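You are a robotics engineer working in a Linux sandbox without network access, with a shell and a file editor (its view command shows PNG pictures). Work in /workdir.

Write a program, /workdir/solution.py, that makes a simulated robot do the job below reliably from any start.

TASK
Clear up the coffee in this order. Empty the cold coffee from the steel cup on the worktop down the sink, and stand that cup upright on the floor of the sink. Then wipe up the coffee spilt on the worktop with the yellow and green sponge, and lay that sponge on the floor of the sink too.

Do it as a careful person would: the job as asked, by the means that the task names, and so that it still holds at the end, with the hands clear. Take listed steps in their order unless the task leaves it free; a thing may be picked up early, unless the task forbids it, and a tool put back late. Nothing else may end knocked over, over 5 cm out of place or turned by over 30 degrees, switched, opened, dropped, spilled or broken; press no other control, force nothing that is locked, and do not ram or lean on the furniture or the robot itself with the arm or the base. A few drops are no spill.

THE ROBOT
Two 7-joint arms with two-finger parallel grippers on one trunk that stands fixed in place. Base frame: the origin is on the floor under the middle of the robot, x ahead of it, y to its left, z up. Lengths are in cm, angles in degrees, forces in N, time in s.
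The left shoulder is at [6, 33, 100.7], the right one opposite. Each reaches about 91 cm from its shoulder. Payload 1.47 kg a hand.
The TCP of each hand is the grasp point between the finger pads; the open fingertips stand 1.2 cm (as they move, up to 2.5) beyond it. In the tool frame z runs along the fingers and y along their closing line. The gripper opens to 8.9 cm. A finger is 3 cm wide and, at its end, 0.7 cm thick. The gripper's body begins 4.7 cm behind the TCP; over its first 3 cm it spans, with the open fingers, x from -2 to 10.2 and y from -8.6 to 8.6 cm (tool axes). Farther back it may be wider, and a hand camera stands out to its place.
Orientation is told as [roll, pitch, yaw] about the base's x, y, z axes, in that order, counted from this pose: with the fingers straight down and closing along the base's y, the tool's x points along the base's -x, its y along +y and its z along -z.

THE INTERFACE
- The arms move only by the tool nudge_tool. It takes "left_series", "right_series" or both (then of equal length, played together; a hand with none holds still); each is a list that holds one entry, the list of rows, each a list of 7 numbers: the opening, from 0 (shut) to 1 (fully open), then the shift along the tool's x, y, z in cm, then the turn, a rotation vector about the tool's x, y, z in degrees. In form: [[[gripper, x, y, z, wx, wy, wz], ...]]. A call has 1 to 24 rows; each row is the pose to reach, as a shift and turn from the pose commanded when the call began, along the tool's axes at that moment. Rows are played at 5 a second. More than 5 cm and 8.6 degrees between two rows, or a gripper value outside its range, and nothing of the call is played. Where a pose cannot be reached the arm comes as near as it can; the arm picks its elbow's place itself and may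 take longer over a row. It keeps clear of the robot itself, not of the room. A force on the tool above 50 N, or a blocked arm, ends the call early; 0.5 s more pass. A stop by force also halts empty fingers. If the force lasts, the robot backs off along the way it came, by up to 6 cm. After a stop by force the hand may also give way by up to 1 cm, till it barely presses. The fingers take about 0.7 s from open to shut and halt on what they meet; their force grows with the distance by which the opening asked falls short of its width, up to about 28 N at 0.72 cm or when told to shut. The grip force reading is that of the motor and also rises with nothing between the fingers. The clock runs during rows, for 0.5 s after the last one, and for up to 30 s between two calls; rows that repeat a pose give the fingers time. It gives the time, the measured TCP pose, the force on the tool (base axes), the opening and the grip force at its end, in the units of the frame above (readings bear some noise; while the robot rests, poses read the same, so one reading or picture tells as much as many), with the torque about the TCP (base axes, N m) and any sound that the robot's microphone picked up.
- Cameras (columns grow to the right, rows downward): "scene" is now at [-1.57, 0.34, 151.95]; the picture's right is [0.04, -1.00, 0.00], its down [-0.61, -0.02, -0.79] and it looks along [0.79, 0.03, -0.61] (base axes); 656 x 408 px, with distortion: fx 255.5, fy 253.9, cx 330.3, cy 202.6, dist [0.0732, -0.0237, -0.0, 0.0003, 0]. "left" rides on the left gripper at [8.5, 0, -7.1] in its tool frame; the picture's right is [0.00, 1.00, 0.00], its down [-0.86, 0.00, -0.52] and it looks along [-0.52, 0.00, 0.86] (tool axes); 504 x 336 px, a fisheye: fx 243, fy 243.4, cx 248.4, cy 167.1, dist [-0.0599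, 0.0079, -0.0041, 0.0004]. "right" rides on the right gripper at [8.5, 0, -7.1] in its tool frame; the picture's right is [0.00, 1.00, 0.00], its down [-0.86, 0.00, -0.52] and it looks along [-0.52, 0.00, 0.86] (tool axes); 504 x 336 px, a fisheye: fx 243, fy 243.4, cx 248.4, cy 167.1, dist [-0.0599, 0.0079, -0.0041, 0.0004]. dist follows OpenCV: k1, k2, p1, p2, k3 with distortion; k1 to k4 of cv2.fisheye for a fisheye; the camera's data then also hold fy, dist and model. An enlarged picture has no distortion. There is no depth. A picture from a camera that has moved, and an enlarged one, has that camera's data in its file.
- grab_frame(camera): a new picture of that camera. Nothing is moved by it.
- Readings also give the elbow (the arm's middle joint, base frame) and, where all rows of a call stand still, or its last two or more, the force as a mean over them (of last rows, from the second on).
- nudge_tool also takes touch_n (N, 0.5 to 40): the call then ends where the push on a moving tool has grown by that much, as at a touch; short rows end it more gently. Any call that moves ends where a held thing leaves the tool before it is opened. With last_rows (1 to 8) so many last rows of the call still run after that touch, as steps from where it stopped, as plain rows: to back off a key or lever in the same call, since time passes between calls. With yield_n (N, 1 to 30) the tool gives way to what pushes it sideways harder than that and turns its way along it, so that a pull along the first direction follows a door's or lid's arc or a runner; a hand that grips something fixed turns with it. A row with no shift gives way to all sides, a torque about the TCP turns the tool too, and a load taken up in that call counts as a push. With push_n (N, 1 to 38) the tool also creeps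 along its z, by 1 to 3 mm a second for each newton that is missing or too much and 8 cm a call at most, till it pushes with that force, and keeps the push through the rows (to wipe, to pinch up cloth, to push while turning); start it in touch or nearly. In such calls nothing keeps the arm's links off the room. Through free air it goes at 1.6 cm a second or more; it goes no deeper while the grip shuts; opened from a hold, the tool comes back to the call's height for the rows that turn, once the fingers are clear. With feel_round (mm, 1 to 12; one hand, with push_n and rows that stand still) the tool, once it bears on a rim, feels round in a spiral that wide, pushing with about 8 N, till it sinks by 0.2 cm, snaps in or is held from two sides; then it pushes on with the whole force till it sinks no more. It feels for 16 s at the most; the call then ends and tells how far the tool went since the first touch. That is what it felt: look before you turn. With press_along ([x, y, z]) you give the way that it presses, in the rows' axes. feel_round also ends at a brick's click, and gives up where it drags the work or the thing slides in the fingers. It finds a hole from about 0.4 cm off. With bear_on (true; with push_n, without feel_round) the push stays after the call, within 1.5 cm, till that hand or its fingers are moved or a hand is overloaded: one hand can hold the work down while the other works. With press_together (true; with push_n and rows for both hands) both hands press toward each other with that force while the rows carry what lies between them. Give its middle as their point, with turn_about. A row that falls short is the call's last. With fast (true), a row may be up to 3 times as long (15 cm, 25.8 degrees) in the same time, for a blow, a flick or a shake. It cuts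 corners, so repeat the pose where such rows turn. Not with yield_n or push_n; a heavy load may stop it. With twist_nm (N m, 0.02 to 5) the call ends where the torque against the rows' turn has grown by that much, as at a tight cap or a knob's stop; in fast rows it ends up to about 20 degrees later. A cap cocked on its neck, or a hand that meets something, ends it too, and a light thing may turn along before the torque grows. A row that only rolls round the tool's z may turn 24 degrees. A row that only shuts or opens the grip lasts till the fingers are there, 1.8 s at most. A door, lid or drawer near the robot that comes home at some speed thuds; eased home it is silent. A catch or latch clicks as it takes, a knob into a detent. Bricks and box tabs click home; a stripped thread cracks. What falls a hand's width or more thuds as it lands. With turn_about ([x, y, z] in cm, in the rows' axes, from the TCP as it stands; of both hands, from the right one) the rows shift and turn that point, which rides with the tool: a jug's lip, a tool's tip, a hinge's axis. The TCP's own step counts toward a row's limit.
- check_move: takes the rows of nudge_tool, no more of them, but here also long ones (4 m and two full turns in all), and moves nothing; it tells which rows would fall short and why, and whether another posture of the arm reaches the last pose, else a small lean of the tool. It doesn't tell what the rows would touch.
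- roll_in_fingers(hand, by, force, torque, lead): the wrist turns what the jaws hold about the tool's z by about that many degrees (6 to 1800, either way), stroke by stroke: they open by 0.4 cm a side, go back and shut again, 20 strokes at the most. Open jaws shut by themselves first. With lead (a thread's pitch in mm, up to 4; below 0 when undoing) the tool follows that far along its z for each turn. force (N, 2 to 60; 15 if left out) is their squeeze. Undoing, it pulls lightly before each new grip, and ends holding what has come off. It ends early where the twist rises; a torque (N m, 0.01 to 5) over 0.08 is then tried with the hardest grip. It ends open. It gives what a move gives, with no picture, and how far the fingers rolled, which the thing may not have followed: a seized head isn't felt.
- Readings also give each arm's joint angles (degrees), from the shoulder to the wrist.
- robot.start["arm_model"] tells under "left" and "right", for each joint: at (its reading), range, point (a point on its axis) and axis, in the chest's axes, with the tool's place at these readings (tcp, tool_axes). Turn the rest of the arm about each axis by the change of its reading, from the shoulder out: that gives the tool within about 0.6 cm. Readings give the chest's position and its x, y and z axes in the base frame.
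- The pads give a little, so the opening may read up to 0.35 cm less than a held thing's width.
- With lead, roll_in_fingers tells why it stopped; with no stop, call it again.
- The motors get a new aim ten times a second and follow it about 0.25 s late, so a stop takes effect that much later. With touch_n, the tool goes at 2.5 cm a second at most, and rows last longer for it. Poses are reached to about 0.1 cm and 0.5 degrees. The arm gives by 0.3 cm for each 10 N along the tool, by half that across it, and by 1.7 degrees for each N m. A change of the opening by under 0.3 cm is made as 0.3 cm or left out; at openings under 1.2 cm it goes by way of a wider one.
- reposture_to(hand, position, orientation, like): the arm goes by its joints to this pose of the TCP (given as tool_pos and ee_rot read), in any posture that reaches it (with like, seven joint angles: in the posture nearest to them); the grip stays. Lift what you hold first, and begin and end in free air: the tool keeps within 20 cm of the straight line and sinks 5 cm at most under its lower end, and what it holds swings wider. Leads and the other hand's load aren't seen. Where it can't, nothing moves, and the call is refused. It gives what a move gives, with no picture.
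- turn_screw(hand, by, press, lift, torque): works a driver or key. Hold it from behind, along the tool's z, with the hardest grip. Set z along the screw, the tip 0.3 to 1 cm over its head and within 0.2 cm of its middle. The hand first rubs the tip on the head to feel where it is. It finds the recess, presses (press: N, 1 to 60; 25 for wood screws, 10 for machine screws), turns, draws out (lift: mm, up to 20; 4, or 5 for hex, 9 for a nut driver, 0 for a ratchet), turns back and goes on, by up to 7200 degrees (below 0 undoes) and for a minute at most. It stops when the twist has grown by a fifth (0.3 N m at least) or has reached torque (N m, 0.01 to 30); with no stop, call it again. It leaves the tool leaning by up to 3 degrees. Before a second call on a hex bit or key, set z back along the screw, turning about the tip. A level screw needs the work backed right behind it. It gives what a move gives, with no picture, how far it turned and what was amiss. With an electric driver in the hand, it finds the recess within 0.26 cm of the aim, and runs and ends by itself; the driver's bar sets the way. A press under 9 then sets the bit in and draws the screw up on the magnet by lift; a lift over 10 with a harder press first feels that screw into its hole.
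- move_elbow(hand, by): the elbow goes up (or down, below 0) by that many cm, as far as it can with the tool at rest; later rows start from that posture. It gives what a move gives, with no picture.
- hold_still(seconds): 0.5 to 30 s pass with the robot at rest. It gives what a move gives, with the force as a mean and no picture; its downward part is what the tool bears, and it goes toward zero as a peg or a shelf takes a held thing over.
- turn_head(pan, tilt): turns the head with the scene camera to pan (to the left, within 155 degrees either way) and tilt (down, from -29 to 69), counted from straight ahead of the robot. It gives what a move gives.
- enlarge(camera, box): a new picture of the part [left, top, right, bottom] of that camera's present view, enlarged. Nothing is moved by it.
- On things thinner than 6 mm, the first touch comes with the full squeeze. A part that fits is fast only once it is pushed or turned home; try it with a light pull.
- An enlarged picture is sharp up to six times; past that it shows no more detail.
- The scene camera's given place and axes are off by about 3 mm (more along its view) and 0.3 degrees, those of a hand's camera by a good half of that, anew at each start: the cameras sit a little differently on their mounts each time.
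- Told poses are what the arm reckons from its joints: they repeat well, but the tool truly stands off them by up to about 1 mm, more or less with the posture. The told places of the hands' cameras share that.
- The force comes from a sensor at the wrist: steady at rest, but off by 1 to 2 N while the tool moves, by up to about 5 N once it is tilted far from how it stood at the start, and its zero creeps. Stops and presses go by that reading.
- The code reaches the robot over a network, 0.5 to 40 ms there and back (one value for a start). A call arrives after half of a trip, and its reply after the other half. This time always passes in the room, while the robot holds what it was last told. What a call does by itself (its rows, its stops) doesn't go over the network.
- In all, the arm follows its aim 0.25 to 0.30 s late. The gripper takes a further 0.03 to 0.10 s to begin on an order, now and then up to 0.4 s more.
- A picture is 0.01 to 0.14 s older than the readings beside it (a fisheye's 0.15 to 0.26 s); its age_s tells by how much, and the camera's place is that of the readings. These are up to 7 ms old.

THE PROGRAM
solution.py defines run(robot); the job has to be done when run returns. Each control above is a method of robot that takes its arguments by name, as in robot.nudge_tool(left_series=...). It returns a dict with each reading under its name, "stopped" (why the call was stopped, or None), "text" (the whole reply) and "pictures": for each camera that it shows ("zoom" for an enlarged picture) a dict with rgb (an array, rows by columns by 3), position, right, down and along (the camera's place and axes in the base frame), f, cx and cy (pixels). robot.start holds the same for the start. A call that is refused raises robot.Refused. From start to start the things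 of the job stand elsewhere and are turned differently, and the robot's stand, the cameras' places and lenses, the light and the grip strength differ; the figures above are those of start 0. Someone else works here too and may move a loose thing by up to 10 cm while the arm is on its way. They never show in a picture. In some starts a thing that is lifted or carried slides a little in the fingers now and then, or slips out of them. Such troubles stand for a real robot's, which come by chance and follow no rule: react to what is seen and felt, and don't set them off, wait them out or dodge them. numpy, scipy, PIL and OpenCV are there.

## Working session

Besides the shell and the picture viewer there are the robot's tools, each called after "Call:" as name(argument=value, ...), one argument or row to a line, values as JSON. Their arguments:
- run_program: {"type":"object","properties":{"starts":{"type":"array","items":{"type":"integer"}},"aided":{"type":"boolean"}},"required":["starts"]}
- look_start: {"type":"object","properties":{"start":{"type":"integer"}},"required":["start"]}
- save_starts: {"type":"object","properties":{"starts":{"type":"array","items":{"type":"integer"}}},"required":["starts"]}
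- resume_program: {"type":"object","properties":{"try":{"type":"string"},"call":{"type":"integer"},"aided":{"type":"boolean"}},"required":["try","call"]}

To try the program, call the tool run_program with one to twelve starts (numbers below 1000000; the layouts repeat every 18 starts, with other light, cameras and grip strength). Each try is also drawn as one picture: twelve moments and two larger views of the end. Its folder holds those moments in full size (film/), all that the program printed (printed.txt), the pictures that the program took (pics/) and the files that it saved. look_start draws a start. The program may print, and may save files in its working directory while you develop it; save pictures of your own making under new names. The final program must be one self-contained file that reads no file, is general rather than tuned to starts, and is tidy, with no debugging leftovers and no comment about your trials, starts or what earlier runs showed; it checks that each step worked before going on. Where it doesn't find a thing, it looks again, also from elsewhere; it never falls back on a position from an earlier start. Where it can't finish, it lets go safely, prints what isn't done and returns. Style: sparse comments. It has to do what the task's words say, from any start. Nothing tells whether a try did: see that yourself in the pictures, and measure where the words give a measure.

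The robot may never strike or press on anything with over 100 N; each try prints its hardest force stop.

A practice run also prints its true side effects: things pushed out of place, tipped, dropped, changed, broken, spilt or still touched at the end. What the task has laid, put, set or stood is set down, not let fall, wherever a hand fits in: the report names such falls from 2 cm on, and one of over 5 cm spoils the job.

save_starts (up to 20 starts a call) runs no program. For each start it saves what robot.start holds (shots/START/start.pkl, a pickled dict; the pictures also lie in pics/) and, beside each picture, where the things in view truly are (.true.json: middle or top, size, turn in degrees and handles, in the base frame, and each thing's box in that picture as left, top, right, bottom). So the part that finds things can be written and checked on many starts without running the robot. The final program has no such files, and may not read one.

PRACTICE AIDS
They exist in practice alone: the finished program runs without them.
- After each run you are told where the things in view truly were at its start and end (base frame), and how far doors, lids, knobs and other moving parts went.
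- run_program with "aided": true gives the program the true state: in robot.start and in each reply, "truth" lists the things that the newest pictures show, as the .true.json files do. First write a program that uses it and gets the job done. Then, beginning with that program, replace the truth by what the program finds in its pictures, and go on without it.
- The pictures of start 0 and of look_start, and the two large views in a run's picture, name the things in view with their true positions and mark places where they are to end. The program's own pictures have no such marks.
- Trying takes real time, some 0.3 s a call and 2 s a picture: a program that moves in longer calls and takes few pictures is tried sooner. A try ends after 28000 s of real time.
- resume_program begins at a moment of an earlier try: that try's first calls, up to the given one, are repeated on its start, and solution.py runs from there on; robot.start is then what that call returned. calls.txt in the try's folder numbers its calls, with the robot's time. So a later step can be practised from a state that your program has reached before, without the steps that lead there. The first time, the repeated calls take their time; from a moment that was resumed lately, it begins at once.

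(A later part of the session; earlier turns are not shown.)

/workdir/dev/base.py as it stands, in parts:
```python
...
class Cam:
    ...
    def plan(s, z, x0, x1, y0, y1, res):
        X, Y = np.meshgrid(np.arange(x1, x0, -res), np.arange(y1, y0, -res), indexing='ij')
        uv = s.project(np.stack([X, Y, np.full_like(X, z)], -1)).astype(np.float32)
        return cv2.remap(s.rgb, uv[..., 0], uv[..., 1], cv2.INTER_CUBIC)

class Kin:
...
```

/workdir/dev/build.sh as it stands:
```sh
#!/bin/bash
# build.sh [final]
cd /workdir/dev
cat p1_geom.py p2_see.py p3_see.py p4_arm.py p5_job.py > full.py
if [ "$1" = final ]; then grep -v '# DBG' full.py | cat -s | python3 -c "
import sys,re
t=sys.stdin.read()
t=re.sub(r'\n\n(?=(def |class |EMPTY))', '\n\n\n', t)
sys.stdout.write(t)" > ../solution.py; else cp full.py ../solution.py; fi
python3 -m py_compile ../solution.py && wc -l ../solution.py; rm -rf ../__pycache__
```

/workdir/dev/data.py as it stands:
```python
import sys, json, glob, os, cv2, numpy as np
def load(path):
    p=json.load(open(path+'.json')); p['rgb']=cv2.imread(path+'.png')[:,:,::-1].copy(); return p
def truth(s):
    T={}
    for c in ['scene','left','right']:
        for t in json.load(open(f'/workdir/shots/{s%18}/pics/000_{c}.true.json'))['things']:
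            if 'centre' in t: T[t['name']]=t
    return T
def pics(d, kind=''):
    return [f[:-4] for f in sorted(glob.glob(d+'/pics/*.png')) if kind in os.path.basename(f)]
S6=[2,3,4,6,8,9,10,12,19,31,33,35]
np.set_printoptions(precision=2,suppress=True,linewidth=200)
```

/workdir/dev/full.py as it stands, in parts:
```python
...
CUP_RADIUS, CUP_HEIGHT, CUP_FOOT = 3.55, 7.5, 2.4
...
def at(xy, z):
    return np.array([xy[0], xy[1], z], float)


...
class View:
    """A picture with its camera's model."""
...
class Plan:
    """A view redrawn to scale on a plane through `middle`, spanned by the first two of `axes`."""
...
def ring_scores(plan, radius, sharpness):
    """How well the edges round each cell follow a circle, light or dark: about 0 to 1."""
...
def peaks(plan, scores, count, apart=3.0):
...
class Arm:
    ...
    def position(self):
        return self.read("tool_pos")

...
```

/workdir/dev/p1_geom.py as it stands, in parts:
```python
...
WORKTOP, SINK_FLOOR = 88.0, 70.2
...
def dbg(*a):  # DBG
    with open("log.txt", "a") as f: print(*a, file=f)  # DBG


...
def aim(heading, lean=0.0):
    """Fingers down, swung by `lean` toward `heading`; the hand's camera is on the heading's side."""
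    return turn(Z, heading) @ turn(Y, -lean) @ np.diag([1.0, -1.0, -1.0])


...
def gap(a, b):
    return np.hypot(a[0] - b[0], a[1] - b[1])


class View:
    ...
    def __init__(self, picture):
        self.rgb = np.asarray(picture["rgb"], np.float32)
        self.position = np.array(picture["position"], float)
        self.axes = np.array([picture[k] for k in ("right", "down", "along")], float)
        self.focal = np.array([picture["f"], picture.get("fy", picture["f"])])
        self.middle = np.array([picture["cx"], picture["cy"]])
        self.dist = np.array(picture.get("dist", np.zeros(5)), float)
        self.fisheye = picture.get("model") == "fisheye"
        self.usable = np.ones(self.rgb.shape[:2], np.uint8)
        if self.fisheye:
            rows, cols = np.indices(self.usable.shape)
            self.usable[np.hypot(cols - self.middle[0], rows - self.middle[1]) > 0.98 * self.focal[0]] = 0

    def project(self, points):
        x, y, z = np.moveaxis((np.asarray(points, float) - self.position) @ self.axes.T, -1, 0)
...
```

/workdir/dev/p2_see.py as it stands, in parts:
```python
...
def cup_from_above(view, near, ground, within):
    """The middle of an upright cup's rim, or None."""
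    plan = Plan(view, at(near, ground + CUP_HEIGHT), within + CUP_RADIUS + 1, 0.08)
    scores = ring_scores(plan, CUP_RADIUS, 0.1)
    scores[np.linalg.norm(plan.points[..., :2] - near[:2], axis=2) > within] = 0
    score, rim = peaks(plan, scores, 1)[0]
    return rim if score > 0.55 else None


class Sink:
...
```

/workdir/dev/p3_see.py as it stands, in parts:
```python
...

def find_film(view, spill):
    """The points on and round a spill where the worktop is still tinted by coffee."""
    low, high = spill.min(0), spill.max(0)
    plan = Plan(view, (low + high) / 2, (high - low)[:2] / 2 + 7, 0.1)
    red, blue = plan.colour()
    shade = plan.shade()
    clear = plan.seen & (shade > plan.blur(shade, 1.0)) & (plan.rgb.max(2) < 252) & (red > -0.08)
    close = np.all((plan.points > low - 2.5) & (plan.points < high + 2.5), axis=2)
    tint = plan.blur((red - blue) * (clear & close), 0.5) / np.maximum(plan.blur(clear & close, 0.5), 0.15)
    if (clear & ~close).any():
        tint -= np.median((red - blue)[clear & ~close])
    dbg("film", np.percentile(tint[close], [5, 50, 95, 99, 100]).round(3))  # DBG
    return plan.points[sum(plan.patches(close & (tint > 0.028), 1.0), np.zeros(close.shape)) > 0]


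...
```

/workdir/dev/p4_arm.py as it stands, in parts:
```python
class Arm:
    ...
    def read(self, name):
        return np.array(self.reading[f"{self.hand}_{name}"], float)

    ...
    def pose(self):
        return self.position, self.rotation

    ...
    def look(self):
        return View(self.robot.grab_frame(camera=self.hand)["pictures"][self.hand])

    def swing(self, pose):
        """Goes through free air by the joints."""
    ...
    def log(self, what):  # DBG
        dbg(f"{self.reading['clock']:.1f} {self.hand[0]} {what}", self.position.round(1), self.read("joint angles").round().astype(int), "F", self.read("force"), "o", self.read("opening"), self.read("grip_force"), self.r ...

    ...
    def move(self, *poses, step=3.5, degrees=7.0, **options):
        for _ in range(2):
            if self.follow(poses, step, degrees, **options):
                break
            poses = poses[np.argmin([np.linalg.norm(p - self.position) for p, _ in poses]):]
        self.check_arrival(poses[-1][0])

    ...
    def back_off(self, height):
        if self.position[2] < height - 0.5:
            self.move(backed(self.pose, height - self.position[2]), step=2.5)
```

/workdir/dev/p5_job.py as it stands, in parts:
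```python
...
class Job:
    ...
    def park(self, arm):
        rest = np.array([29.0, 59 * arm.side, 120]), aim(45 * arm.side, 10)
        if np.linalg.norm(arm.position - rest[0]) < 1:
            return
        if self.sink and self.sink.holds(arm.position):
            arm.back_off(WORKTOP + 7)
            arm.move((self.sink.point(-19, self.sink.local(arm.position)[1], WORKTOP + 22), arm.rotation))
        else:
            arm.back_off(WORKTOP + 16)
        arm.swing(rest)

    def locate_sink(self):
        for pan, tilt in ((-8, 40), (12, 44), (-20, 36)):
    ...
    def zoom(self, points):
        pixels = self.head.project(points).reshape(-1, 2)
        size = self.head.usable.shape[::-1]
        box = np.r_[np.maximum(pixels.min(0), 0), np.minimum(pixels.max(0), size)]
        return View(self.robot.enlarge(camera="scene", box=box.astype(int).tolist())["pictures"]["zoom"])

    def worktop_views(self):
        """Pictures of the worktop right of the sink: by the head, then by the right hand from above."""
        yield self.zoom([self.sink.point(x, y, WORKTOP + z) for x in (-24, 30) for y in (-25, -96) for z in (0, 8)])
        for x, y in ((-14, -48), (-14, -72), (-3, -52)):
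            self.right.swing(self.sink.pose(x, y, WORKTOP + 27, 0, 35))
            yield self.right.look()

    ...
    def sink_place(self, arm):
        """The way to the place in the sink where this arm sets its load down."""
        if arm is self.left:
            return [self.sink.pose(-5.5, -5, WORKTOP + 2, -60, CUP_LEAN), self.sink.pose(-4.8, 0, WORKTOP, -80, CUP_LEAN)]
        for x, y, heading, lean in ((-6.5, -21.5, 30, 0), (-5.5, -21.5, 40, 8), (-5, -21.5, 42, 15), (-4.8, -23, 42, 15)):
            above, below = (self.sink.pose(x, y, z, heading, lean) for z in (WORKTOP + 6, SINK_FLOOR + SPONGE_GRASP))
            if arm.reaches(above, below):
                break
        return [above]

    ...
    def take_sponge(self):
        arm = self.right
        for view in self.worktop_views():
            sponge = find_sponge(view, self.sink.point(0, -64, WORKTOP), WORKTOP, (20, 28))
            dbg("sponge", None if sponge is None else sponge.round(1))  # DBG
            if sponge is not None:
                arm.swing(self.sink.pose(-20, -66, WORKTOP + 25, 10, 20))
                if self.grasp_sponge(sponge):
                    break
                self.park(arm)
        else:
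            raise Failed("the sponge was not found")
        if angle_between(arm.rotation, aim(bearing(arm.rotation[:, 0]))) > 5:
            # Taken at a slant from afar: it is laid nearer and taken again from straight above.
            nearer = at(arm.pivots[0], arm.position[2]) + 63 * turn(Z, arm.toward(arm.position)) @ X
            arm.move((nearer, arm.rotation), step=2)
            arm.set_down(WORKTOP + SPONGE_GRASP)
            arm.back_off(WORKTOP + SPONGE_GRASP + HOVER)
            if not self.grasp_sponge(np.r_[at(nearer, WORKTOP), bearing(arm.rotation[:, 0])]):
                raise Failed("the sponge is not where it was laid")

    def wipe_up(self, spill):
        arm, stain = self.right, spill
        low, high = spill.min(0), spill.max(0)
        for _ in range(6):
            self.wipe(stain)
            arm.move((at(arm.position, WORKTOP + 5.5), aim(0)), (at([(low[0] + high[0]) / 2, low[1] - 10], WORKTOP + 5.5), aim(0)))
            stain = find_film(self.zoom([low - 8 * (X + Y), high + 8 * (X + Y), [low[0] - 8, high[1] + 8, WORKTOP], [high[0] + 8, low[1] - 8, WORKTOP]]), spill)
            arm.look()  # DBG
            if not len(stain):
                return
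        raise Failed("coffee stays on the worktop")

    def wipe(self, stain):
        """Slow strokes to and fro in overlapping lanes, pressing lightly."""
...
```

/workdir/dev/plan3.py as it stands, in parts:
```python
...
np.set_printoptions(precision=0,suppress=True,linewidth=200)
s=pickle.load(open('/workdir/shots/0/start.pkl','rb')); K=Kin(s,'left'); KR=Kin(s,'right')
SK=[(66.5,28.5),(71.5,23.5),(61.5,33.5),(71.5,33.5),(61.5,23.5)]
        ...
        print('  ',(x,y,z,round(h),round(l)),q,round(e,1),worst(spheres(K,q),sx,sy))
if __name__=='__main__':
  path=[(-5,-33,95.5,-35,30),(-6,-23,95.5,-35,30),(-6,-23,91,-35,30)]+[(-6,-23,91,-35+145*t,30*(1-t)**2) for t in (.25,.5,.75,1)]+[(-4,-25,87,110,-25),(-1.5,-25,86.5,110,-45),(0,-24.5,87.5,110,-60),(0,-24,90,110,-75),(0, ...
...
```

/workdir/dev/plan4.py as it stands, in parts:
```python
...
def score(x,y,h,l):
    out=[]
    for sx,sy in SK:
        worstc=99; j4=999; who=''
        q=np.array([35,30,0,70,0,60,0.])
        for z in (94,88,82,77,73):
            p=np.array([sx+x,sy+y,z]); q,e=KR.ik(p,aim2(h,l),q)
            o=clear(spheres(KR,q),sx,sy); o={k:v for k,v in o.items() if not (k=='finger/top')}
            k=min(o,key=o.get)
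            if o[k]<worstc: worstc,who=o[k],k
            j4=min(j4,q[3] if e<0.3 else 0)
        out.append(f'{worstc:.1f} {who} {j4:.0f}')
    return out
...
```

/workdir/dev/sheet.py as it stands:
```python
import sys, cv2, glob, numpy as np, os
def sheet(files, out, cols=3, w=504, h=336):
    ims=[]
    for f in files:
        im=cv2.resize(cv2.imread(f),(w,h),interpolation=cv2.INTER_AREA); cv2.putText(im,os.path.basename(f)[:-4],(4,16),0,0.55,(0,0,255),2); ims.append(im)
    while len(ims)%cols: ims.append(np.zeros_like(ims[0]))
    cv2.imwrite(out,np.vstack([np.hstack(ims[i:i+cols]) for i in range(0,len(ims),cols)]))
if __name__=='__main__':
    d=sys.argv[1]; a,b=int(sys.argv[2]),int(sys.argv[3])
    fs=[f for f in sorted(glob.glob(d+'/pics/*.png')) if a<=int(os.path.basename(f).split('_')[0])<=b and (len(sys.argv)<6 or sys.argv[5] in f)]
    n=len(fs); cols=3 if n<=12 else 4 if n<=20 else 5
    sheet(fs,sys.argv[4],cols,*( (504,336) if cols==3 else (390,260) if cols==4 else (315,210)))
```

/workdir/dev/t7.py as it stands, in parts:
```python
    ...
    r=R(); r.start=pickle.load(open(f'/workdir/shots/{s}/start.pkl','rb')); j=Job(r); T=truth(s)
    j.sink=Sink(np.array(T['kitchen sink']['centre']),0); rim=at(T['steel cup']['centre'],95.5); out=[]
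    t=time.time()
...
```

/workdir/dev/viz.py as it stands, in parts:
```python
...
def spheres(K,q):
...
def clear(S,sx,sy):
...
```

```bash
cd /workdir; grep -n "RETRY\|swing\|cups\|sponge\|spill\|film\|inside" runs/007_start48/log.txt | cut -c1-200 | head -60; awk 'NR>=118' runs/007_start48/log.txt | grep -v "seen" | tail -75 | cut -c1-170; cd dev; cat > t8.py <<'E'
from full import *
from data import *
for s,c in ((37,(68.8,-14.2)),(38,(87.1,-11.9)),(48,(72.5,-25.9))):
    for f in pics(f'/workdir/runs/007_start{s}')[5:12]:
        v=View(load(f))
        if not v.fisheye: continue
        pl=Plan(v,at(c,95.5),16,0.08); pk=peaks(pl,ring_scores(pl,CUP_RADIUS,0.1),2)
        print(s,f[-9:],v.position[2].round(1),[(round(a,2),(b[:2]-c).round(1)) for a,b in pk])
E
python3 t8.py; cd ..; python3 dev/sheet.py runs/007_start37 5 16 v/a.png left
```

```text
1:3.5 r swing [ 29. -59. 120.] [-48 -28   0 107   1  91  -4] F [-0.3  0.2 -0.3] o 8.88 0.0   
2:7.0 l swing [ 28.9  59.  120. ] [-48 -28   0 107   0  91  -4] F [ 0.5  0.1 -0.1] o 8.88 0.1   
4:cups [array([ 72.4, -25.3,  95.5]), array([ 52. , -33.3,  95.5]), array([71.7, -4.9, 95.5])]
5:10.4 r swing [ 50.8 -34.  113. ] [ -2 -24  -1 122   6  58 -16] F [ 0.8  0.2 -0.3] o 8.88 0.0   
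18:30.5 r swing [ 29. -59. 120.] [-49 -28   0 107   0  91  -4] F [-0.2  0.3  0. ] o 8.88 0.1   
19:32.9 l swing [ 46.8   3.  113. ] [ 35 -19   2 124  -6  41  11] F [ 1.1 -0.6 -0.3] o 8.88 0.0   
48:RETRY the fingers could not be set round it
49:67.8 l swing [ 29.1  59.  120. ] [-49 -28   0 108   1  91  -4] F [0.1 0.  0. ] o 8.88 0.1   
50:cups [array([ 66.6, -18.4,  95.5]), array([ 52. , -33.3,  95.5]), array([72. , -4.8, 95.5])]
51:71.2 l swing [ 46.9   3.  113. ] [ 35 -19   2 124  -6  41  10] F [ 0.7 -0.6 -0.1] o 8.88 0.1   
80:RETRY the fingers could not be set round it
81:104.7 l swing [ 29.  59. 120.] [-48 -28   0 108   0  91  -4] F [ 0.4  0.2 -0.2] o 8.88 0.1   
82:cups [array([ 66.6, -18.4,  95.5]), array([ 52. , -33.3,  95.5]), array([71.7, -4.9, 95.5])]
83:107.4 l swing [ 46.8   3.  113. ] [ 35 -19   2 124  -6  41  11] F [ 0.7 -0.7 -0.1] o 8.88 0.1   
112:RETRY the fingers could not be set round it
113:143.4 l swing [ 29.1  59.  120. ] [-48 -28   0 107   1  91  -4] F [0.3 0.  0.1] o 8.88 0.1   
114:cups [array([ 66.6, -18.4,  95.5]), array([ 52. , -33.1,  95.5])]
115:146.8 l swing [ 46.8   3.1 113. ] [ 35 -19   2 124  -5  41  10] F [ 1.1 -0.8 -0.1] o 8.88 0.1   
153:inside [29. 36. 44.] 55.0
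161:230.3 l swing [ 29.  59. 120.] [-49 -28   0 108   1  91  -4] F [0.7 0.  0. ] o 8.88 0.0   
162:spills [(array([ 55.5, -42.6]), array([ 63.1, -33.4]))]
163:sponge [ 76.1 -47.5  88.  118. ]
164:232.8 r swing [ 50.7 -42.1 113. ] [-13 -18  -2 115   9  65 -28] F [0.3 0.1 0.1] o 8.88 0.0   
192:film [-0.001  0.02   0.044  0.061  0.07 ]
202:film [-0.003  0.001  0.008  0.012  0.023]
212:343.8 r swing [ 29.1 -59.  120. ] [-48 -28   0 108   0  91  -4] F [ 0.4  0.7 -0.7] o 8.88 0.1   
158.1 l 1  [ 62.1 -14.7 105. ] [36 31  6 73 -4 46  2] F [ 0.8 -0.6 -0.3] o 8.88 0.1   
160.2 l 3  [ 65.  -17.3  98.5] [37 42  5 65 -5 43  3] F [ 0.7 -0.5 -0.4] o 8.88 0.0   
164.1 l 12 {'touch_n': 4} [ 67.  -18.9  93.3] [38 52  5 57 -5 41  3] F [ 0.9 -0.7 -0.2] o 8.88 0.1   
166.1 l 6  [ 62.  -14.6 105. ] [36 31  6 73 -4 46  2] F [ 0.7 -0.3  0. ] o 8.88 0.1   
166.9 l 1  [ 62.  -14.8 105. ] [36 31  6 73 -4 46  2] F [ 0.9 -0.7 -0.3] o 8.88 0.0   
169.0 l 3  [ 65.2 -17.3  98.3] [37 43  5 64 -5 43  2] F [ 1.  -0.7 -0.2] o 8.88 0.0   
172.7 l 11 {'touch_n': 4} [ 67.2 -19.   93.4] [38 52  5 57 -6 41  3] F [ 1.  -0.8 -0.2] o 8.88 0.1   
174.7 l 6  [ 62.  -14.7 105.1] [36 30  6 74 -5 46  3] F [ 0.7 -0.8  0.2] o 8.88 0.0   
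175.5 l 1  [ 62.2 -14.8 105. ] [36 32  6 72 -4 47  3] F [ 0.7 -0.9 -0.3] o 8.88 0.1   
177.0 l 3  [ 65.  -17.2  98.1] [37 43  6 65 -6 43  2] F [ 0.6 -0.7 -0.6] o 8.88 0.1   
179.9 l 11 {'touch_n': 4} [ 67.1 -19.   93.7] [37 52  6 57 -6 41  2] F [ 0.7 -0.6 -0.2] o 8.88 0.1   
181.8 l 1  [ 67.1 -19.   93.7] [37 52  5 57 -6 41  2] F [ 0.7 -0.9 -0.3] o 7.05 26.7   
182.9 l 3  [ 67.1 -19.   95.6] [38 51  6 54 -6 44  2] F [ 0.9 -0.8 -1.3] o 7.05 27.1   
186.7 l 16  [64.8  1.  95.6] [ 23  21   6 103   3  26  -9] F [ 0.8 -0.8 -1.4] o 7.05 27.4   
188.2 l 5  [64.8  0.9 91. ] [ 23  25   6 106   3  19 -10] F [ 0.8 -0.5 -1.5] o 7.05 26.9   
191.4 l 13  [64.8  1.  91. ] [ 40  42 -15  69   3  67  64] F [ 0.4 -0.3 -1.2] o 7.05 26.9   
194.7 l 13  [64.8  1.  91.1] [ 42  46 -24  62  18  75 130] F [ 0.5 -0.2 -1.1] o 7.05 27.1   
198.1 l 14  [66.8 -0.  86.1] [26 36 -4 94 62 35 86] F [ 0.7 -0.7 -1.2] o 7.05 26.6   
201.4 l 14  [69.8 -0.  91.1] [  4  42  14  95 105  55  40] F [ 1.3 -1.1 -0.8] o 7.05 25.9   
208.0 l 17  [64.9  1.  90.9] [ 39  46 -18  61  12  75 100] F [ 0.4 -0.2 -0.6] o 7.05 26.0   
211.9 l 17  [64.7  1.  91. ] [ 21  25   8 106   1  19  -8] F [ 1.  -1.  -0.8] o 7.05 26.2   
inside [29. 36. 44.] 55.0
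214.5 l 9  [66.1 24.1 88. ] [-24  32  29  98  19  50 -92] F [ 0.7 -0.2 -0.6] o 7.05 26.3   
218.8 l 19 {'touch_n': 6} [66.  24.  78.7] [-23  41  28 100  19  40 -96] F [ 0.5 -0.4 -0.7] o 7.05 25.8   
221.8 l 19 {'touch_n': 3} [66.1 24.  75.9] [-23  44  27 100  18  37 -97] F [ 0.8 -0.4  0.1] o 7.05 26.1 stopped in row 12 (left hand): the force on the tool changed by as
222.7 l 1  [66.1 24.  75.9] [-23  44  27 100  18  37 -97] F [ 0.5 -0.4 -0.2] o 8.88 0.0   
224.7 l 7  [64.6 32.6 91. ] [-34  28  29  98  20  58 -98] F [ 0.9 -0.6 -0.3] o 8.88 0.0   
225.7 l 2  [64.3 34.9 95. ] [-36  25  28  94  20  65 -98] F [ 0.6  0.  -0.2] o 8.88 0.1   
227.5 l 6  [ 51.8  34.9 110. ] [ -44   -4   26  103   31   86 -102] F [ 1.1 -0.2 -0.5] o 8.88 0.1   
230.3 l swing [ 29.  59. 120.] [-49 -28   0 108   1  91  -4] F [0.7 0.  0. ] o 8.88 0.0   
spills [(array([ 55.5, -42.6]), array([ 63.1, -33.4]))]
sponge [ 76.1 -47.5  88.  118. ]
232.8 r swing [ 50.7 -42.1 113. ] [-13 -18  -2 115   9  65 -28] F [0.3 0.1 0.1] o 8.88 0.0   
237.4 r 16  [ 71.5 -46.5 102.6] [ -12   22    1   87    0   50 -130] F [0.3 0.2 0.1] o 8.88 0.1   
238.6 r 3  [ 76.1 -48.   96.1] [ -12   46    1   53   -1   70 -129] F [ 0.4  0.3 -0.2] o 8.88 0.1   
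241.5 r 11 {'touch_n': 4} [ 77.3 -48.4  90.8] [ -13   51    1   53   -1   66 -129] F [ 0.9  0.1 -0.2] o 8.88 0.1   
243.5 r 1  [ 77.4 -48.5  91.1] [ -13   51    1   53   -1   66 -129] F [1.2 0.5 3.2] o 4.17 9.5   
244.6 r 2  [ 77.3 -48.4  92.8] [ -13   51    1   50   -1   69 -129] F [ 0.9  0.5 -0.3] o 4.17 7.5   
246.2 r 5  [ 67.6 -46.4  92.8] [ -14   26    2   92   -1   53 -128] F [ 0.4  0.7 -0.6] o 4.2 7.8   
248.3 r 14 {'touch_n': 3} [ 67.7 -46.4  91.3] [ -14   27    2   93   -1   51 -128] F [0.5 0.4 1.4] o 4.17 8.7 stopped in row 8 (right hand): the force on the tool changed
249.6 r 1  [ 67.6 -46.4  91.3] [ -14   27    2   93   -1   51 -128] F [ 0.5  0.3 -0.3] o 8.85 0.1   
251.2 r 5  [ 65.7 -46.  102.5] [ -14   19    2   86   -1   66 -129] F [ 0.2  0.1 -0.3] o 8.85 0.0   
252.0 r 1  [ 65.2 -45.9 102.6] [ -14   16    2   90   -1   62 -129] F [ 0.9  0.1 -0.7] o 8.85 0.1   
254.0 r 3  [ 67.8 -45.7  96.1] [ -14   33    3   72   -2   74 -128] F [ 0.4  0.2 -0.4] o 8.85 0.0   
257.4 r 10 {'touch_n': 4} [ 67.6 -45.7  91. ] [ -14   34    3   79   -2   67 -128] F [ 0.6  0.3 -0.2] o 8.85 0.0   
259.8 r 1  [ 67.7 -45.7  91.2] [ -14   34    3   79   -2   67 -128] F [-0.7  0.3  3.8] o 4.2 10.2   
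260.7 r 2  [ 67.7 -45.7  92.9] [ -14   34    3   77   -2   70 -128] F [ 0.4  0.1 -1.1] o 4.17 8.4   
264.7 r 17  [ 58.  -44.6  93.1] [  0  14 -13 106   4  60 -15] F [ 0.5  0.7 -0.2] o 4.17 7.8   
267.1 r 13 {'touch_n': 4} [ 58.  -44.6  91.4] [ -1  15 -13 107   4  58 -15] F [-0.1  0.4  1.8] o 4.17 8.7 stopped in row 9 (right hand): the force on the tool changed by 
271.4 r 19 {'push_n': 7} [ 58.1 -33.2  91. ] [  8  13  -8 111   2  56  -1] F [ 0.4 -3.4  6.8] o 4.2 10.3   
275.4 r 17 {'push_n': 7} [ 58.1 -42.9  90.9] [  0  15 -12 108   4  57 -14] F [0.  4.3 7.1] o 4.2 9.9   
280.0 r 20 {'push_n': 7} [ 60.6 -33.6  90.9] [  7  18  -8 104   2  58  -2] F [-0.1 -3.7  6.8] o 4.2 10.3   
283.7 r 16 {'push_n': 7} [ 60.6 -42.8  90.9] [ -1  20 -11 102   5  59 -14] F [0.8 4.6 7.5] o 4.2 10.3   
285.2 r 4  [ 59.1 -53.1  93. ] [ -9  21 -14  96   5  64 -24] F [ 0.4  0.6 -0.3] o 4.17 8.1   
film [-0.001  0.02   0.044  0.061  0.07 ]
286.6 r 3  [ 57.5 -44.7  93.1] [ -2  13 -12 107   3  60 -15] F [ 0.7  1.  -0.3] o 4.17 8.2   
288.9 r 12 {'touch_n': 4} [ 57.6 -44.8  91.4] [ -2  14 -11 108   3  58 -15] F [-0.2  0.6  1.5] o 4.17 8.7 stopped in row 9 (right hand): the force on the tool changed by 
293.9 r 22 {'push_n': 7} [ 57.5 -31.2  90.9] [  7  12  -6 112   1  56   1] F [ 0.4 -3.4  7.3] o 4.2 10.1   
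298.4 r 20 {'push_n': 7} [ 57.5 -43.2  90.9] [ -2  14 -10 109   4  57 -14] F [-0.2  4.7  7.4] o 4.2 10.4   
303.6 r 23 {'push_n': 7} [ 59.7 -31.7  90.8] [  7  16  -6 106   1  58   1] F [-0.1 -3.6  7. ] o 4.2 9.7   
307.9 r 19 {'push_n': 7} [ 59.8 -43.1  90.8] [ -2  18  -9 104   4  59 -14] F [0.4 4.7 7. ] o 4.2 9.7   
312.9 r 22 {'push_n': 7} [ 62.  -31.7  90.9] [  6  20  -6 101   2  59   0] F [-0.2 -3.3  6.8] o 4.2 9.9   
317.2 r 19 {'push_n': 7} [ 61.9 -43.   90.8] [ -3  22  -8  98   4  60 -14] F [0.2 4.8 7.5] o 4.2 10.4   
318.6 r 4  [ 59.1 -53.   93.1] [-10  21 -12  96   4  63 -23] F [ 0.1  0.8 -0.7] o 4.17 8.6   
film [-0.003  0.001  0.008  0.012  0.023]
321.8 r 12  [ 62.  -14.1  93.5] [16 25  4 89 -2 66  0] F [ 0.3  0.7 -0.5] o 4.17 8.1   
323.5 r 5  [64.2  2.5 94. ] [28 49  7 49 -6 82  3] F [-0.3  0.8 -0.7] o 4.17 8.2   
327.7 r 18 {'touch_n': 6} [64.2  2.6 85.1] [28 51  7 61 -6 68  4] F [ 0.1  0.4 -0.3] o 4.17 8.2   
331.8 r 18 {'touch_n': 6} [64.2  2.5 76.3] [28 57  7 65 -7 58  4] F [ 0.5  0.9 -0.3] o 4.17 8.0   
334.8 r 19 {'touch_n': 3} [64.2  2.6 73.7] [28 60  6 64 -7 56  5] F [0.3 0.5 0.7] o 4.17 8.4 stopped in row 12 (right hand): the force on the tool changed by as much as w
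335.9 r 1  [64.2  2.6 73.6] [28 60  6 65 -7 56  5] F [ 0.6  0.7 -0.2] o 8.88 0.0   
337.9 r 7  [64.2  2.6 91. ] [28 49  7 55 -6 77  4] F [ 0.5  0.8 -0.8] o 8.88 0.0   
338.9 r 2  [64.2  2.7 95. ] [28 50  7 47 -6 84  3] F [ 0.4  0.4 -1.1] o 8.88 0.1   
340.6 r 6  [ 51.8   2.6 110.1] [32 24 10 64 -4 93 10] F [ 0.5  0.4 -1.1] o 8.88 0.0   
343.8 r swing [ 29.1 -59.  120. ] [-48 -28   0 108   0  91  -4] F [ 0.4  0.7 -0.7] o 8.88 0.1   
37 /010_left 115.3 [(0.75, array([-0.1, -0.2])), (0.31, array([11.6, -7.4]))]
37 /012_left 108.8 [(0.8, array([ 0. , -0.2])), (0.33, array([-2.2,  6.6]))]
37 /014_left 103.8 [(0.51, array([-0.1,  0.1])), (0.31, array([-1.8,  8. ]))]
37 /018_left 115.4 [(0.71, array([-0.1, -0.1])), (0.35, array([ 9.8, -6. ]))]
37 /020_left 108.5 [(0.66, array([-0.2,  0. ])), (0.36, array([-1.6,  7.5]))]
37 /023_left 103.9 [(0.54, array([0.1, 0.1])), (0.31, array([-1.8,  8.3]))]
37 /026_left 115.4 [(0.71, array([-0.1,  0. ])), (0.36, array([ 9.5, -6.2]))]
38 010_right 116.0 [(0.66, array([0. , 0.3])), (0.46, array([ -3.4, -13. ]))]
38 012_right 109.3 [(0.63, array([-0.1,  0.2])), (0.31, array([ -2.6, -11.2]))]
38 014_right 104.5 [(0.48, array([-0.1,  0.3])), (0.33, array([-7.3,  4. ]))]
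38 018_right 115.9 [(0.73, array([0.1, 0.3])), (0.46, array([ -3.4, -13.5]))]
38 021_right 109.3 [(0.75, array([0.1, 0.3])), (0.34, array([ -2.5, -11.2]))]
38 023_right 104.4 [(0.5, array([-0.1,  0.3])), (0.32, array([-7.3,  4.1]))]
38 027_right 115.9 [(0.71, array([0.1, 0.2])), (0.47, array([ -3.3, -13.6]))]
48 009_right 114.8 [(0.83, array([-0.1, -0.2])), (0.35, array([-0.6, 14.6]))]
48 012_right 107.8 [(0.77, array([-0.1, -0.2])), (0.4, array([-5.9, 13.9]))]
48 014_right 103.1 [(0.63, array([ 0. , -0.2])), (0.35, array([-2.1, 11.6]))]
48 /028_left 115.5 [(0.8, array([-5.3,  6.9])), (0.34, array([-10.8,  -6.6]))]
48 /030_left 108.6 [(0.73, array([-5.4,  7. ])), (0.36, array([-6.4, 14. ]))]
48 /033_left 103.8 [(0.5, array([-5.3,  7. ])), (0.39, array([ 3.4, 14. ]))]
```

View /workdir/v/a.png

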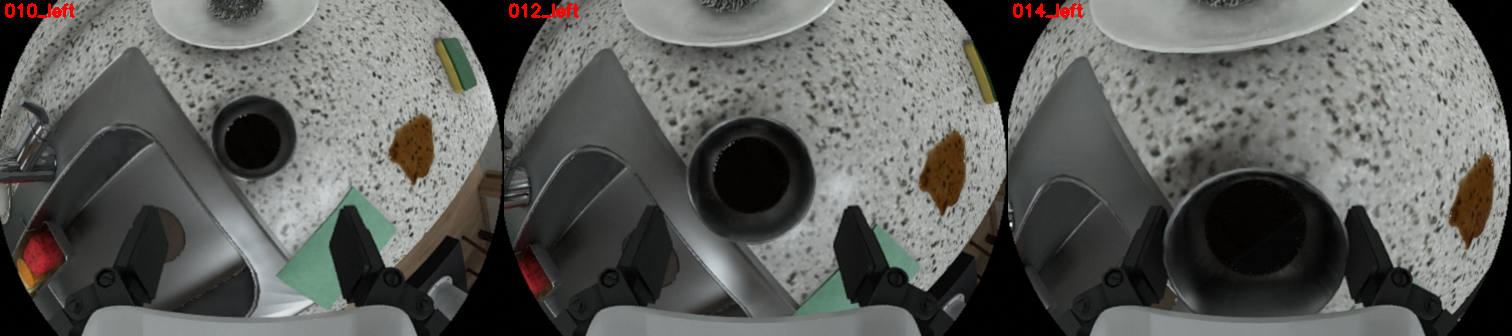

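```bash
cd /workdir/dev; cat > replay.py <<'E'
from viz import *
import re
s=pickle.load(open('/workdir/shots/0/start.pkl','rb')); K={'l':Kin(s,'left'),'r':Kin(s,'right')}
from data import truth
def replay(d,lim=2.5):
    st=int(d.rstrip('/').split('start')[-1]); sx,sy=truth(st)['kitchen sink']['centre'][:2]
    last={}; out=[]
    for l in open(d+'/log.txt'):
        m=re.match(r'([\d.]+) ([lr]) (\S+).*?\[([^\]]*)\] \[([^\]]*)\] F',l)
        if not m: continue
        h=m[2]; q=np.array(m[5].split(),float)
        if h in last:
            best=(99,'')
            ts=np.linspace(0,1,15) if m[3]=='swing' else [1.]
            for t in ts:
                o=clear(spheres(K[h],last[h]+(q-last[h])*t),sx,sy); o={k:v for k,v in o.items() if k!='finger/top' and not (k=='knuckle/top' and v>1.5)}
                k=min(o,key=o.get)
                if o[k]<best[0]: best=(o[k],k)
            if best[0]<lim: out.append(f'{m[1]}{h}:{m[3]}:{best[1]}={best[0]:.1f}')
        last[h]=q
    print(st,' '.join(out))
if __name__=='__main__':
    for d in sys.argv[1:]: replay(d)
E
python3 replay.py ../runs/007_start*
```

```text
37 44.3l:swing:knuckle/spout=-1.9 80.2l:swing:knuckle/spout=-2.3 115.6l:swing:knuckle/spout=-2.3 152.9l:swing:knuckle/spout=-2.8 190.6l:swing:knuckle/spout=-2.5
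38 
48 67.8l:swing:finger/spout=0.3 104.7l:swing:finger/spout=-0.1 143.4l:swing:finger/spout=-0.1 334.8r:19:box/top=2.5 335.9r:1:box/top=2.1
```

```bash
cd /workdir/dev; python3 - <<'E'
def sub(f,a,b):
    p=open(f).read(); assert p.count(a)==1,(f,a,p.count(a)); open(f,'w').write(p.replace(a,b))
sub('p1_geom.py','''> 0.98 * self.focal[0]] = 0
''','''> 0.98 * self.focal[0]] = 0
            self.usable[int(0.9 * len(rows)):] = 0   # the gripper's body
''')
sub('p2_see.py','''    scores[np.linalg.norm(plan.points[..., :2] - near[:2], axis=2) > within] = 0
    score, rim = peaks(plan, scores, 1)[0]
    return rim if score > 0.55 else None
''','''    scores[np.linalg.norm(plan.points[..., :2] - near[:2], axis=2) > within] = 0
    score, rim = peaks(plan, scores, 1)[0]
    dbg("  ring", round(score, 2))  # DBG
    return rim if score > (0.42 if gap(rim, near) < 1.5 else 0.55) else None
''')
sub('p3_see.py','def find_film(view, spill):','def find_film(view, spill, least_tint):')
sub('p3_see.py','(tint > 0.028)','(tint > least_tint)')
sub('p5_job.py','''        else:
            arm.back_off(WORKTOP + 16)
        arm.swing(rest)
''','''        elif self.sink:
            arm.back_off(WORKTOP + 16)
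            arm.move(self.gate(arm))
        arm.swing(rest)

    def gate(self, arm):
        """Over the worktop's front edge: the arm swings no farther out than this, for the tap's sake."""
        if arm is self.left:
            return self.sink.pose(-24, -21, WORKTOP + 25, -30, 35)
        return self.sink.pose(-20, -62, WORKTOP + 25, 10, 22)
''')
sub('p5_job.py','''        if arm is self.left:
            arm.swing(self.sink.pose(-24, -21, WORKTOP + 25, -30, 35))
        else:
            arm.swing(self.sink.pose(-20, -58, WORKTOP + 25, 10, 25))
''','''        arm.swing(self.gate(arm))
''')
sub('p5_job.py','arm.swing(self.sink.pose(-20, -66, WORKTOP + 25, 10, 20))','arm.swing(self.gate(arm))')
sub('p5_job.py','''        for _ in range(6):
            self.wipe(stain)
            arm.move((at(arm.position, WORKTOP + 5.5), aim(0)), (at([(low[0] + high[0]) / 2, low[1] - 10], WORKTOP + 5.5), aim(0)))
            stain = find_film(self.zoom([low - 8 * (X + Y), high + 8 * (X + Y), [low[0] - 8, high[1] + 8, WORKTOP], [high[0] + 8, low[1] - 8, WORKTOP]]), spill)
            arm.look()  # DBG
''','''        aside = np.array([(low[0] + high[0]) / 2, low[1] - 10, WORKTOP + 5.5])
        corners = [(x, y, WORKTOP) for x in (low[0] - 8, high[0] + 8) for y in (low[1] - 8, high[1] + 8)]
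        for least_tint in (0.02, 0.02, 0.025, 0.03, 0.04, 0.05):
            self.wipe(stain)
            arm.move((at(arm.position, aside[2]), aim(0)), (aside, aim(0)))
            stain = find_film(self.zoom(corners), spill, least_tint)
            arm.look()  # DBG
''')
sub('p5_job.py','''            self.right.swing(self.sink.pose(x, y, WORKTOP + 27, 0, 35))
''','''            self.right.swing(self.gate(self.right))
            self.right.move(self.sink.pose(x, y, WORKTOP + 27, 0, 35))
''')
sub('p4_arm.py','''self.reading["stopped"] or "", self.reading["text"].split("clock")[0].strip()[:150], self.reading.get("sound") or "")''','''"STOP " + self.reading["stopped"] if self.reading["stopped"] else "", self.reading.get("sound") or "")''')
E
./build.sh; python3 t8.py | grep -v "^  ring" | awk '$3<105'; rm -f log.txt
```

```text
807 ../solution.py
37 /014_left 103.8 [(0.65, array([-0.1,  0.1])), (0.28, array([ -7.3, -10.5]))]
37 /023_left 103.9 [(0.68, array([0. , 0.2])), (0.29, array([ -7.3, -10.3]))]
38 014_right 104.5 [(0.63, array([0. , 0.2])), (0.26, array([-0.9, -8.6]))]
38 023_right 104.4 [(0.63, array([0. , 0.2])), (0.27, array([ 1.7, -9.9]))]
48 014_right 103.1 [(0.72, array([ 0. , -0.2])), (0.35, array([  5.4, -12. ]))]
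48 /033_left 103.8 [(0.61, array([-5.4,  6.9])), (0.39, array([ 3.4, 14. ]))]
```

Call:
run_program(
  starts=[55,56,40,41,42,45],
)

```text
start 55: the program ran to its end; ended at 164 s after 77 calls; force stops 0; side effects: none; picture: runs/008_start55/film.png
truly, at the start (base frame, cm): steel cup middle [68.8, -14.2, 91.8], turned 113.0 degrees; kitchen sink middle [66.5, 28.5, 78.5], turned -90.0 degrees; kitchen sink top [62.0, 28.5, 70.2], turned -90.0 degrees; sponge middle [59.4, -52.5, 89.6]; green rag middle [51.0, -15.1, 88.1], its own corners [[44.5, -9.1, 88.1], [47.8, -23.4, 88.1], [57.5, -21.1, 88.1], [54.1, -6.9, 88.1]], 100% lying open; tap spout middle [77.3, 16.8, 113.6], turned to 0.0 degrees (shut -35.0, open 70.0)
truly, at the end (base frame, cm): steel cup middle [60.7, 28.0, 74.0], turned 74.0 degrees; kitchen sink middle [66.5, 28.5, 78.5], turned -90.0 degrees; kitchen sink top [62.0, 28.5, 70.2], turned -90.0 degrees; sponge middle [58.6, 6.6, 71.8]; pink rimmed food box middle [59.0, 69.3, 96.9], turned -90.0 degrees; mint dish cloth middle [60.2, 70.8, 97.9], its own corners [[52.9, 74.2, 101.5], [54.0, 66.0, 93.2], [64.4, 66.7, 101.7], [66.0, 73.8, 101.0]], 71% lying open; steel rice bowl middle [56.5, 80.5, 95.4], turned -90.0 degrees
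truly, parts that move: tap spout turns from -35 (shut) to 70 (open) degrees: 0 at the start, 0 to 0 on the way, 0 at the end; tap lever turns from 0 (shut) to 55 (open) degrees: 0 at the start, 0 to 0 on the way, 0 at the end; top kitchen drawer slides from 0 (shut) to 400 (open) mm: 0 at the start, 0 to 0 on the way, 0 at the end; dish soap pump slides from 0 (shut) to 12 (open) mm: -0 at the start, -0 to -0 on the way, -0 at the end; right sink cupboard door turns from 0 (shut) to 100 (open) degrees: 0 at the start, 0 to 0 on the way, 0 at the end; left sink cupboard door turns from 0 (shut) to 100 (open) degrees: 0 at the start, 0 to 0 on the way, 0 at the end
All done.

start 56: the program ran to its end; ended at 188 s after 94 calls; force stops 0; side effects: none; picture: runs/008_start56/film.png
truly, at the start (base frame, cm): steel cup middle [87.1, -11.9, 91.8], turned 139.0 degrees; kitchen sink middle [66.5, 23.5, 78.5], turned -90.0 degrees; kitchen sink top [62.0, 23.5, 70.2], turned -90.0 degrees; sponge middle [64.7, -50.6, 89.6]; green rag middle [51.0, -20.1, 88.1], its own corners [[44.5, -14.1, 88.1], [47.8, -28.4, 88.1], [57.5, -26.1, 88.1], [54.1, -11.9, 88.1]], 100% lying open; tap spout middle [77.3, 11.8, 113.6], turned to 0.0 degrees (shut -35.0, open 70.0)
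truly, at the end (base frame, cm): steel cup middle [61.9, 20.8, 74.0], turned 61.0 degrees; kitchen sink middle [66.5, 23.5, 78.5], turned -90.0 degrees; kitchen sink top [62.0, 23.5, 70.2], turned -90.0 degrees; sponge middle [59.5, 2.4, 71.8]; pink rimmed food box middle [59.0, 64.3, 96.9], turned -90.0 degrees; mint dish cloth middle [60.2, 65.8, 97.9], its own corners [[52.9, 69.2, 101.5], [54.0, 61.0, 93.2], [64.4, 61.7, 101.7], [66.0, 68.8, 101.0]], 71% lying open; steel rice bowl middle [56.5, 75.5, 95.4], turned -90.0 degrees; drinking flask cap middle [69.5, 72.8, 109.4], turned -90.0 degrees; steel cup middle [55.0, 86.5, 96.5], turned -90.0 degrees
truly, parts that move: tap spout turns from -35 (shut) to 70 (open) degrees: 0 at the start, 0 to 0 on the way, 0 at the end; tap lever turns from 0 (shut) to 55 (open) degrees: 0 at the start, 0 to 0 on the way, 0 at the end; top kitchen drawer slides from 0 (shut) to 400 (open) mm: 0 at the start, 0 to 0 on the way, 0 at the end; dish soap pump slides from 0 (shut) to 12 (open) mm: -0 at the start, -0 to -0 on the way, -0 at the end; right sink cupboard door turns from 0 (shut) to 100 (open) degrees: 0 at the start, 0 to 0 on the way, 0 at the end; left sink cupboard door turns from 0 (shut) to 100 (open) degrees: 0 at the start, 0 to 0 on the way, 0 at the end
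All done.

start 40: the program ran to its end; ended at 168 s after 76 calls; force stops 0; side effects: none; picture: runs/008_start40/film.png
truly, at the start (base frame, cm): steel cup middle [63.8, -8.2, 91.8], turned 136.0 degrees; kitchen sink middle [66.5, 33.5, 78.5], turned -90.0 degrees; kitchen sink top [62.0, 33.5, 70.2], turned -90.0 degrees; sponge middle [67.4, -50.6, 89.6]; green rag middle [51.0, -10.1, 88.1], its own corners [[44.5, -4.1, 88.1], [47.8, -18.4, 88.1], [57.5, -16.1, 88.1], [54.1, -1.9, 88.1]], 100% lying open; tap spout middle [77.3, 21.8, 113.6], turned to 0.0 degrees (shut -35.0, open 70.0)
truly, at the end (base frame, cm): steel cup middle [61.7, 33.4, 74.0], turned 84.0 degrees; kitchen sink middle [66.5, 33.5, 78.5], turned -90.0 degrees; kitchen sink top [62.0, 33.5, 70.2], turned -90.0 degrees; sponge middle [60.5, 12.2, 71.8]; pink rimmed food box middle [59.0, 74.3, 96.9], turned -90.0 degrees; mint dish cloth middle [60.2, 75.8, 97.9], its own corners [[52.9, 79.2, 101.5], [54.0, 71.0, 93.2], [64.4, 71.7, 101.7], [66.0, 78.8, 101.0]], 71% lying open
truly, parts that move: tap spout turns from -35 (shut) to 70 (open) degrees: 0 at the start, 0 to 0 on the way, 0 at the end; tap lever turns from 0 (shut) to 55 (open) degrees: 0 at the start, 0 to 0 on the way, 0 at the end; top kitchen drawer slides from 0 (shut) to 400 (open) mm: 0 at the start, 0 to 0 on the way, 0 at the end; dish soap pump slides from 0 (shut) to 12 (open) mm: -0 at the start, -0 to -0 on the way, -0 at the end; right sink cupboard door turns from 0 (shut) to 100 (open) degrees: 0 at the start, 0 to 0 on the way, 0 at the end; left sink cupboard door turns from 0 (shut) to 100 (open) degrees: 0 at the start, 0 to 0 on the way, 0 at the end
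All done.

start 41: the program ran to its end; ended at 188 s after 92 calls; force stops 0; side effects: none; picture: runs/008_start41/film.png
truly, at the start (base frame, cm): steel cup middle [67.8, -26.7, 91.8], turned 179.0 degrees; kitchen sink middle [66.5, 28.5, 78.5], turned -90.0 degrees; kitchen sink top [62.0, 28.5, 70.2], turned -90.0 degrees; sponge middle [71.3, -43.9, 89.6]; tap spout middle [77.3, 16.8, 113.6], turned to 0.0 degrees (shut -35.0, open 70.0); green rag middle [51.0, -15.1, 88.1], its own corners [[44.5, -9.1, 88.1], [47.8, -23.4, 88.1], [57.5, -21.1, 88.1], [54.1, -6.9, 88.1]], 100% lying open
truly, at the end (base frame, cm): steel cup middle [61.9, 28.4, 74.0], turned 152.0 degrees; kitchen sink middle [66.5, 28.5, 78.5], turned -90.0 degrees; kitchen sink top [62.0, 28.5, 70.2], turned -90.0 degrees; sponge middle [59.4, 7.2, 71.8]; pink rimmed food box middle [59.0, 69.3, 96.9], turned -90.0 degrees; mint dish cloth middle [60.2, 70.8, 97.9], its own corners [[52.9, 74.2, 101.5], [54.0, 66.0, 93.2], [64.4, 66.7, 101.7], [66.0, 73.8, 101.0]], 71% lying open; steel rice bowl middle [56.5, 80.5, 95.4], turned -90.0 degrees
truly, parts that move: tap spout turns from -35 (shut) to 70 (open) degrees: 0 at the start, 0 to 0 on the way, 0 at the end; tap lever turns from 0 (shut) to 55 (open) degrees: 0 at the start, 0 to 0 on the way, 0 at the end; top kitchen drawer slides from 0 (shut) to 400 (open) mm: 0 at the start, 0 to 0 on the way, 0 at the end; dish soap pump slides from 0 (shut) to 12 (open) mm: -0 at the start, -0 to -0 on the way, -0 at the end; right sink cupboard door turns from 0 (shut) to 100 (open) degrees: 0 at the start, 0 to 0 on the way, 0 at the end; left sink cupboard door turns from 0 (shut) to 100 (open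) degrees: 0 at the start, 0 to 0 on the way, 0 at the end
All done.

start 42: the program ran to its end; ended at 160 s after 76 calls; force stops 0; side effects: none; picture: runs/008_start42/film.png
truly, at the start (base frame, cm): steel cup middle [64.8, -8.5, 91.8], turned 0.0 degrees; kitchen sink middle [66.5, 28.5, 78.5], turned -90.0 degrees; kitchen sink top [62.0, 28.5, 70.2], turned -90.0 degrees; sponge middle [68.1, -37.1, 89.6]; green rag middle [51.0, -15.1, 88.1], its own corners [[44.5, -9.1, 88.1], [47.8, -23.4, 88.1], [57.5, -21.0, 88.1], [54.1, -6.9, 88.1]], 100% lying open; tap spout middle [77.3, 16.8, 113.6], turned to 0.0 degrees (shut -35.0, open 70.0)
truly, at the end (base frame, cm): steel cup middle [61.7, 28.1, 74.0], turned -50.0 degrees; kitchen sink middle [66.5, 28.5, 78.5], turned -90.0 degrees; kitchen sink top [62.0, 28.5, 70.2], turned -90.0 degrees; sponge middle [60.3, 7.1, 71.8]; pink rimmed food box middle [59.0, 69.3, 96.9], turned -90.0 degrees; mint dish cloth middle [60.2, 70.8, 97.9], its own corners [[52.9, 74.2, 101.5], [54.0, 66.0, 93.2], [64.4, 66.7, 101.7], [66.0, 73.9, 101.0]], 71% lying open; steel rice bowl middle [56.5, 80.5, 95.4], turned -90.0 degrees
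truly, parts that move: tap spout turns from -35 (shut) to 70 (open) degrees: 0 at the start, 0 to 0 on the way, 0 at the end; tap lever turns from 0 (shut) to 55 (open) degrees: 0 at the start, 0 to 0 on the way, 0 at the end; dish soap pump slides from 0 (shut) to 12 (open) mm: -0 at the start, -0 to -0 on the way, -0 at the end; right sink cupboard door turns from 0 (shut) to 100 (open) degrees: 0 at the start, 0 to 0 on the way, 0 at the end; left sink cupboard door turns from 0 (shut) to 100 (open) degrees: 0 at the start, 0 to 0 on the way, 0 at the end; top kitchen drawer slides from 0 (shut) to 400 (open) mm: 0 at the start, 0 to 0 on the way, 0 at the end
All done.

start 45: the program ran to its end; ended at 158 s after 76 calls; force stops 0; side effects: none; picture: runs/008_start45/film.png
truly, at the start (base frame, cm): steel cup middle [65.6, -14.7, 91.8], turned 12.0 degrees; kitchen sink middle [66.5, 23.5, 78.5], turned -90.0 degrees; kitchen sink top [62.0, 23.5, 70.2], turned -90.0 degrees; sponge middle [65.5, -52.1, 89.6]; green rag middle [51.0, -20.1, 88.1], its own corners [[44.5, -14.1, 88.1], [47.8, -28.4, 88.1], [57.5, -26.1, 88.1], [54.1, -11.9, 88.1]], 100% lying open; tap spout middle [77.3, 11.8, 113.6], turned to 0.0 degrees (shut -35.0, open 70.0)
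truly, at the end (base frame, cm): steel cup middle [62.1, 23.5, 74.0], turned -28.0 degrees; kitchen sink middle [66.5, 23.5, 78.5], turned -90.0 degrees; kitchen sink top [62.0, 23.5, 70.2], turned -90.0 degrees; sponge middle [60.1, 1.5, 71.8]; pink rimmed food box middle [59.0, 64.3, 96.9], turned -90.0 degrees; mint dish cloth middle [60.2, 65.8, 97.9], its own corners [[52.9, 69.2, 101.5], [54.0, 61.0, 93.2], [64.4, 61.7, 101.7], [66.0, 68.8, 101.0]], 71% lying open; steel rice bowl middle [56.5, 75.5, 95.4], turned -90.0 degrees; drinking flask cap middle [69.5, 72.8, 109.4], turned -90.0 degrees; steel cup middle [55.0, 86.5, 96.5], turned -90.0 degrees
truly, parts that move: tap spout turns from -35 (shut) to 70 (open) degrees: 0 at the start, 0 to 0 on the way, 0 at the end; tap lever turns from 0 (shut) to 55 (open) degrees: 0 at the start, 0 to 0 on the way, 0 at the end; dish soap pump slides from 0 (shut) to 12 (open) mm: -0 at the start, -0 to -0 on the way, -0 at the end; right sink cupboard door turns from 0 (shut) to 100 (open) degrees: 0 at the start, 0 to 0 on the way, 0 at the end; left sink cupboard door turns from 0 (shut) to 100 (open) degrees: 0 at the start, 0 to 0 on the way, 0 at the end; top kitchen drawer slides from 0 (shut) to 400 (open) mm: 0 at the start, 0 to 0 on the way, 0 at the end
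All done.
```

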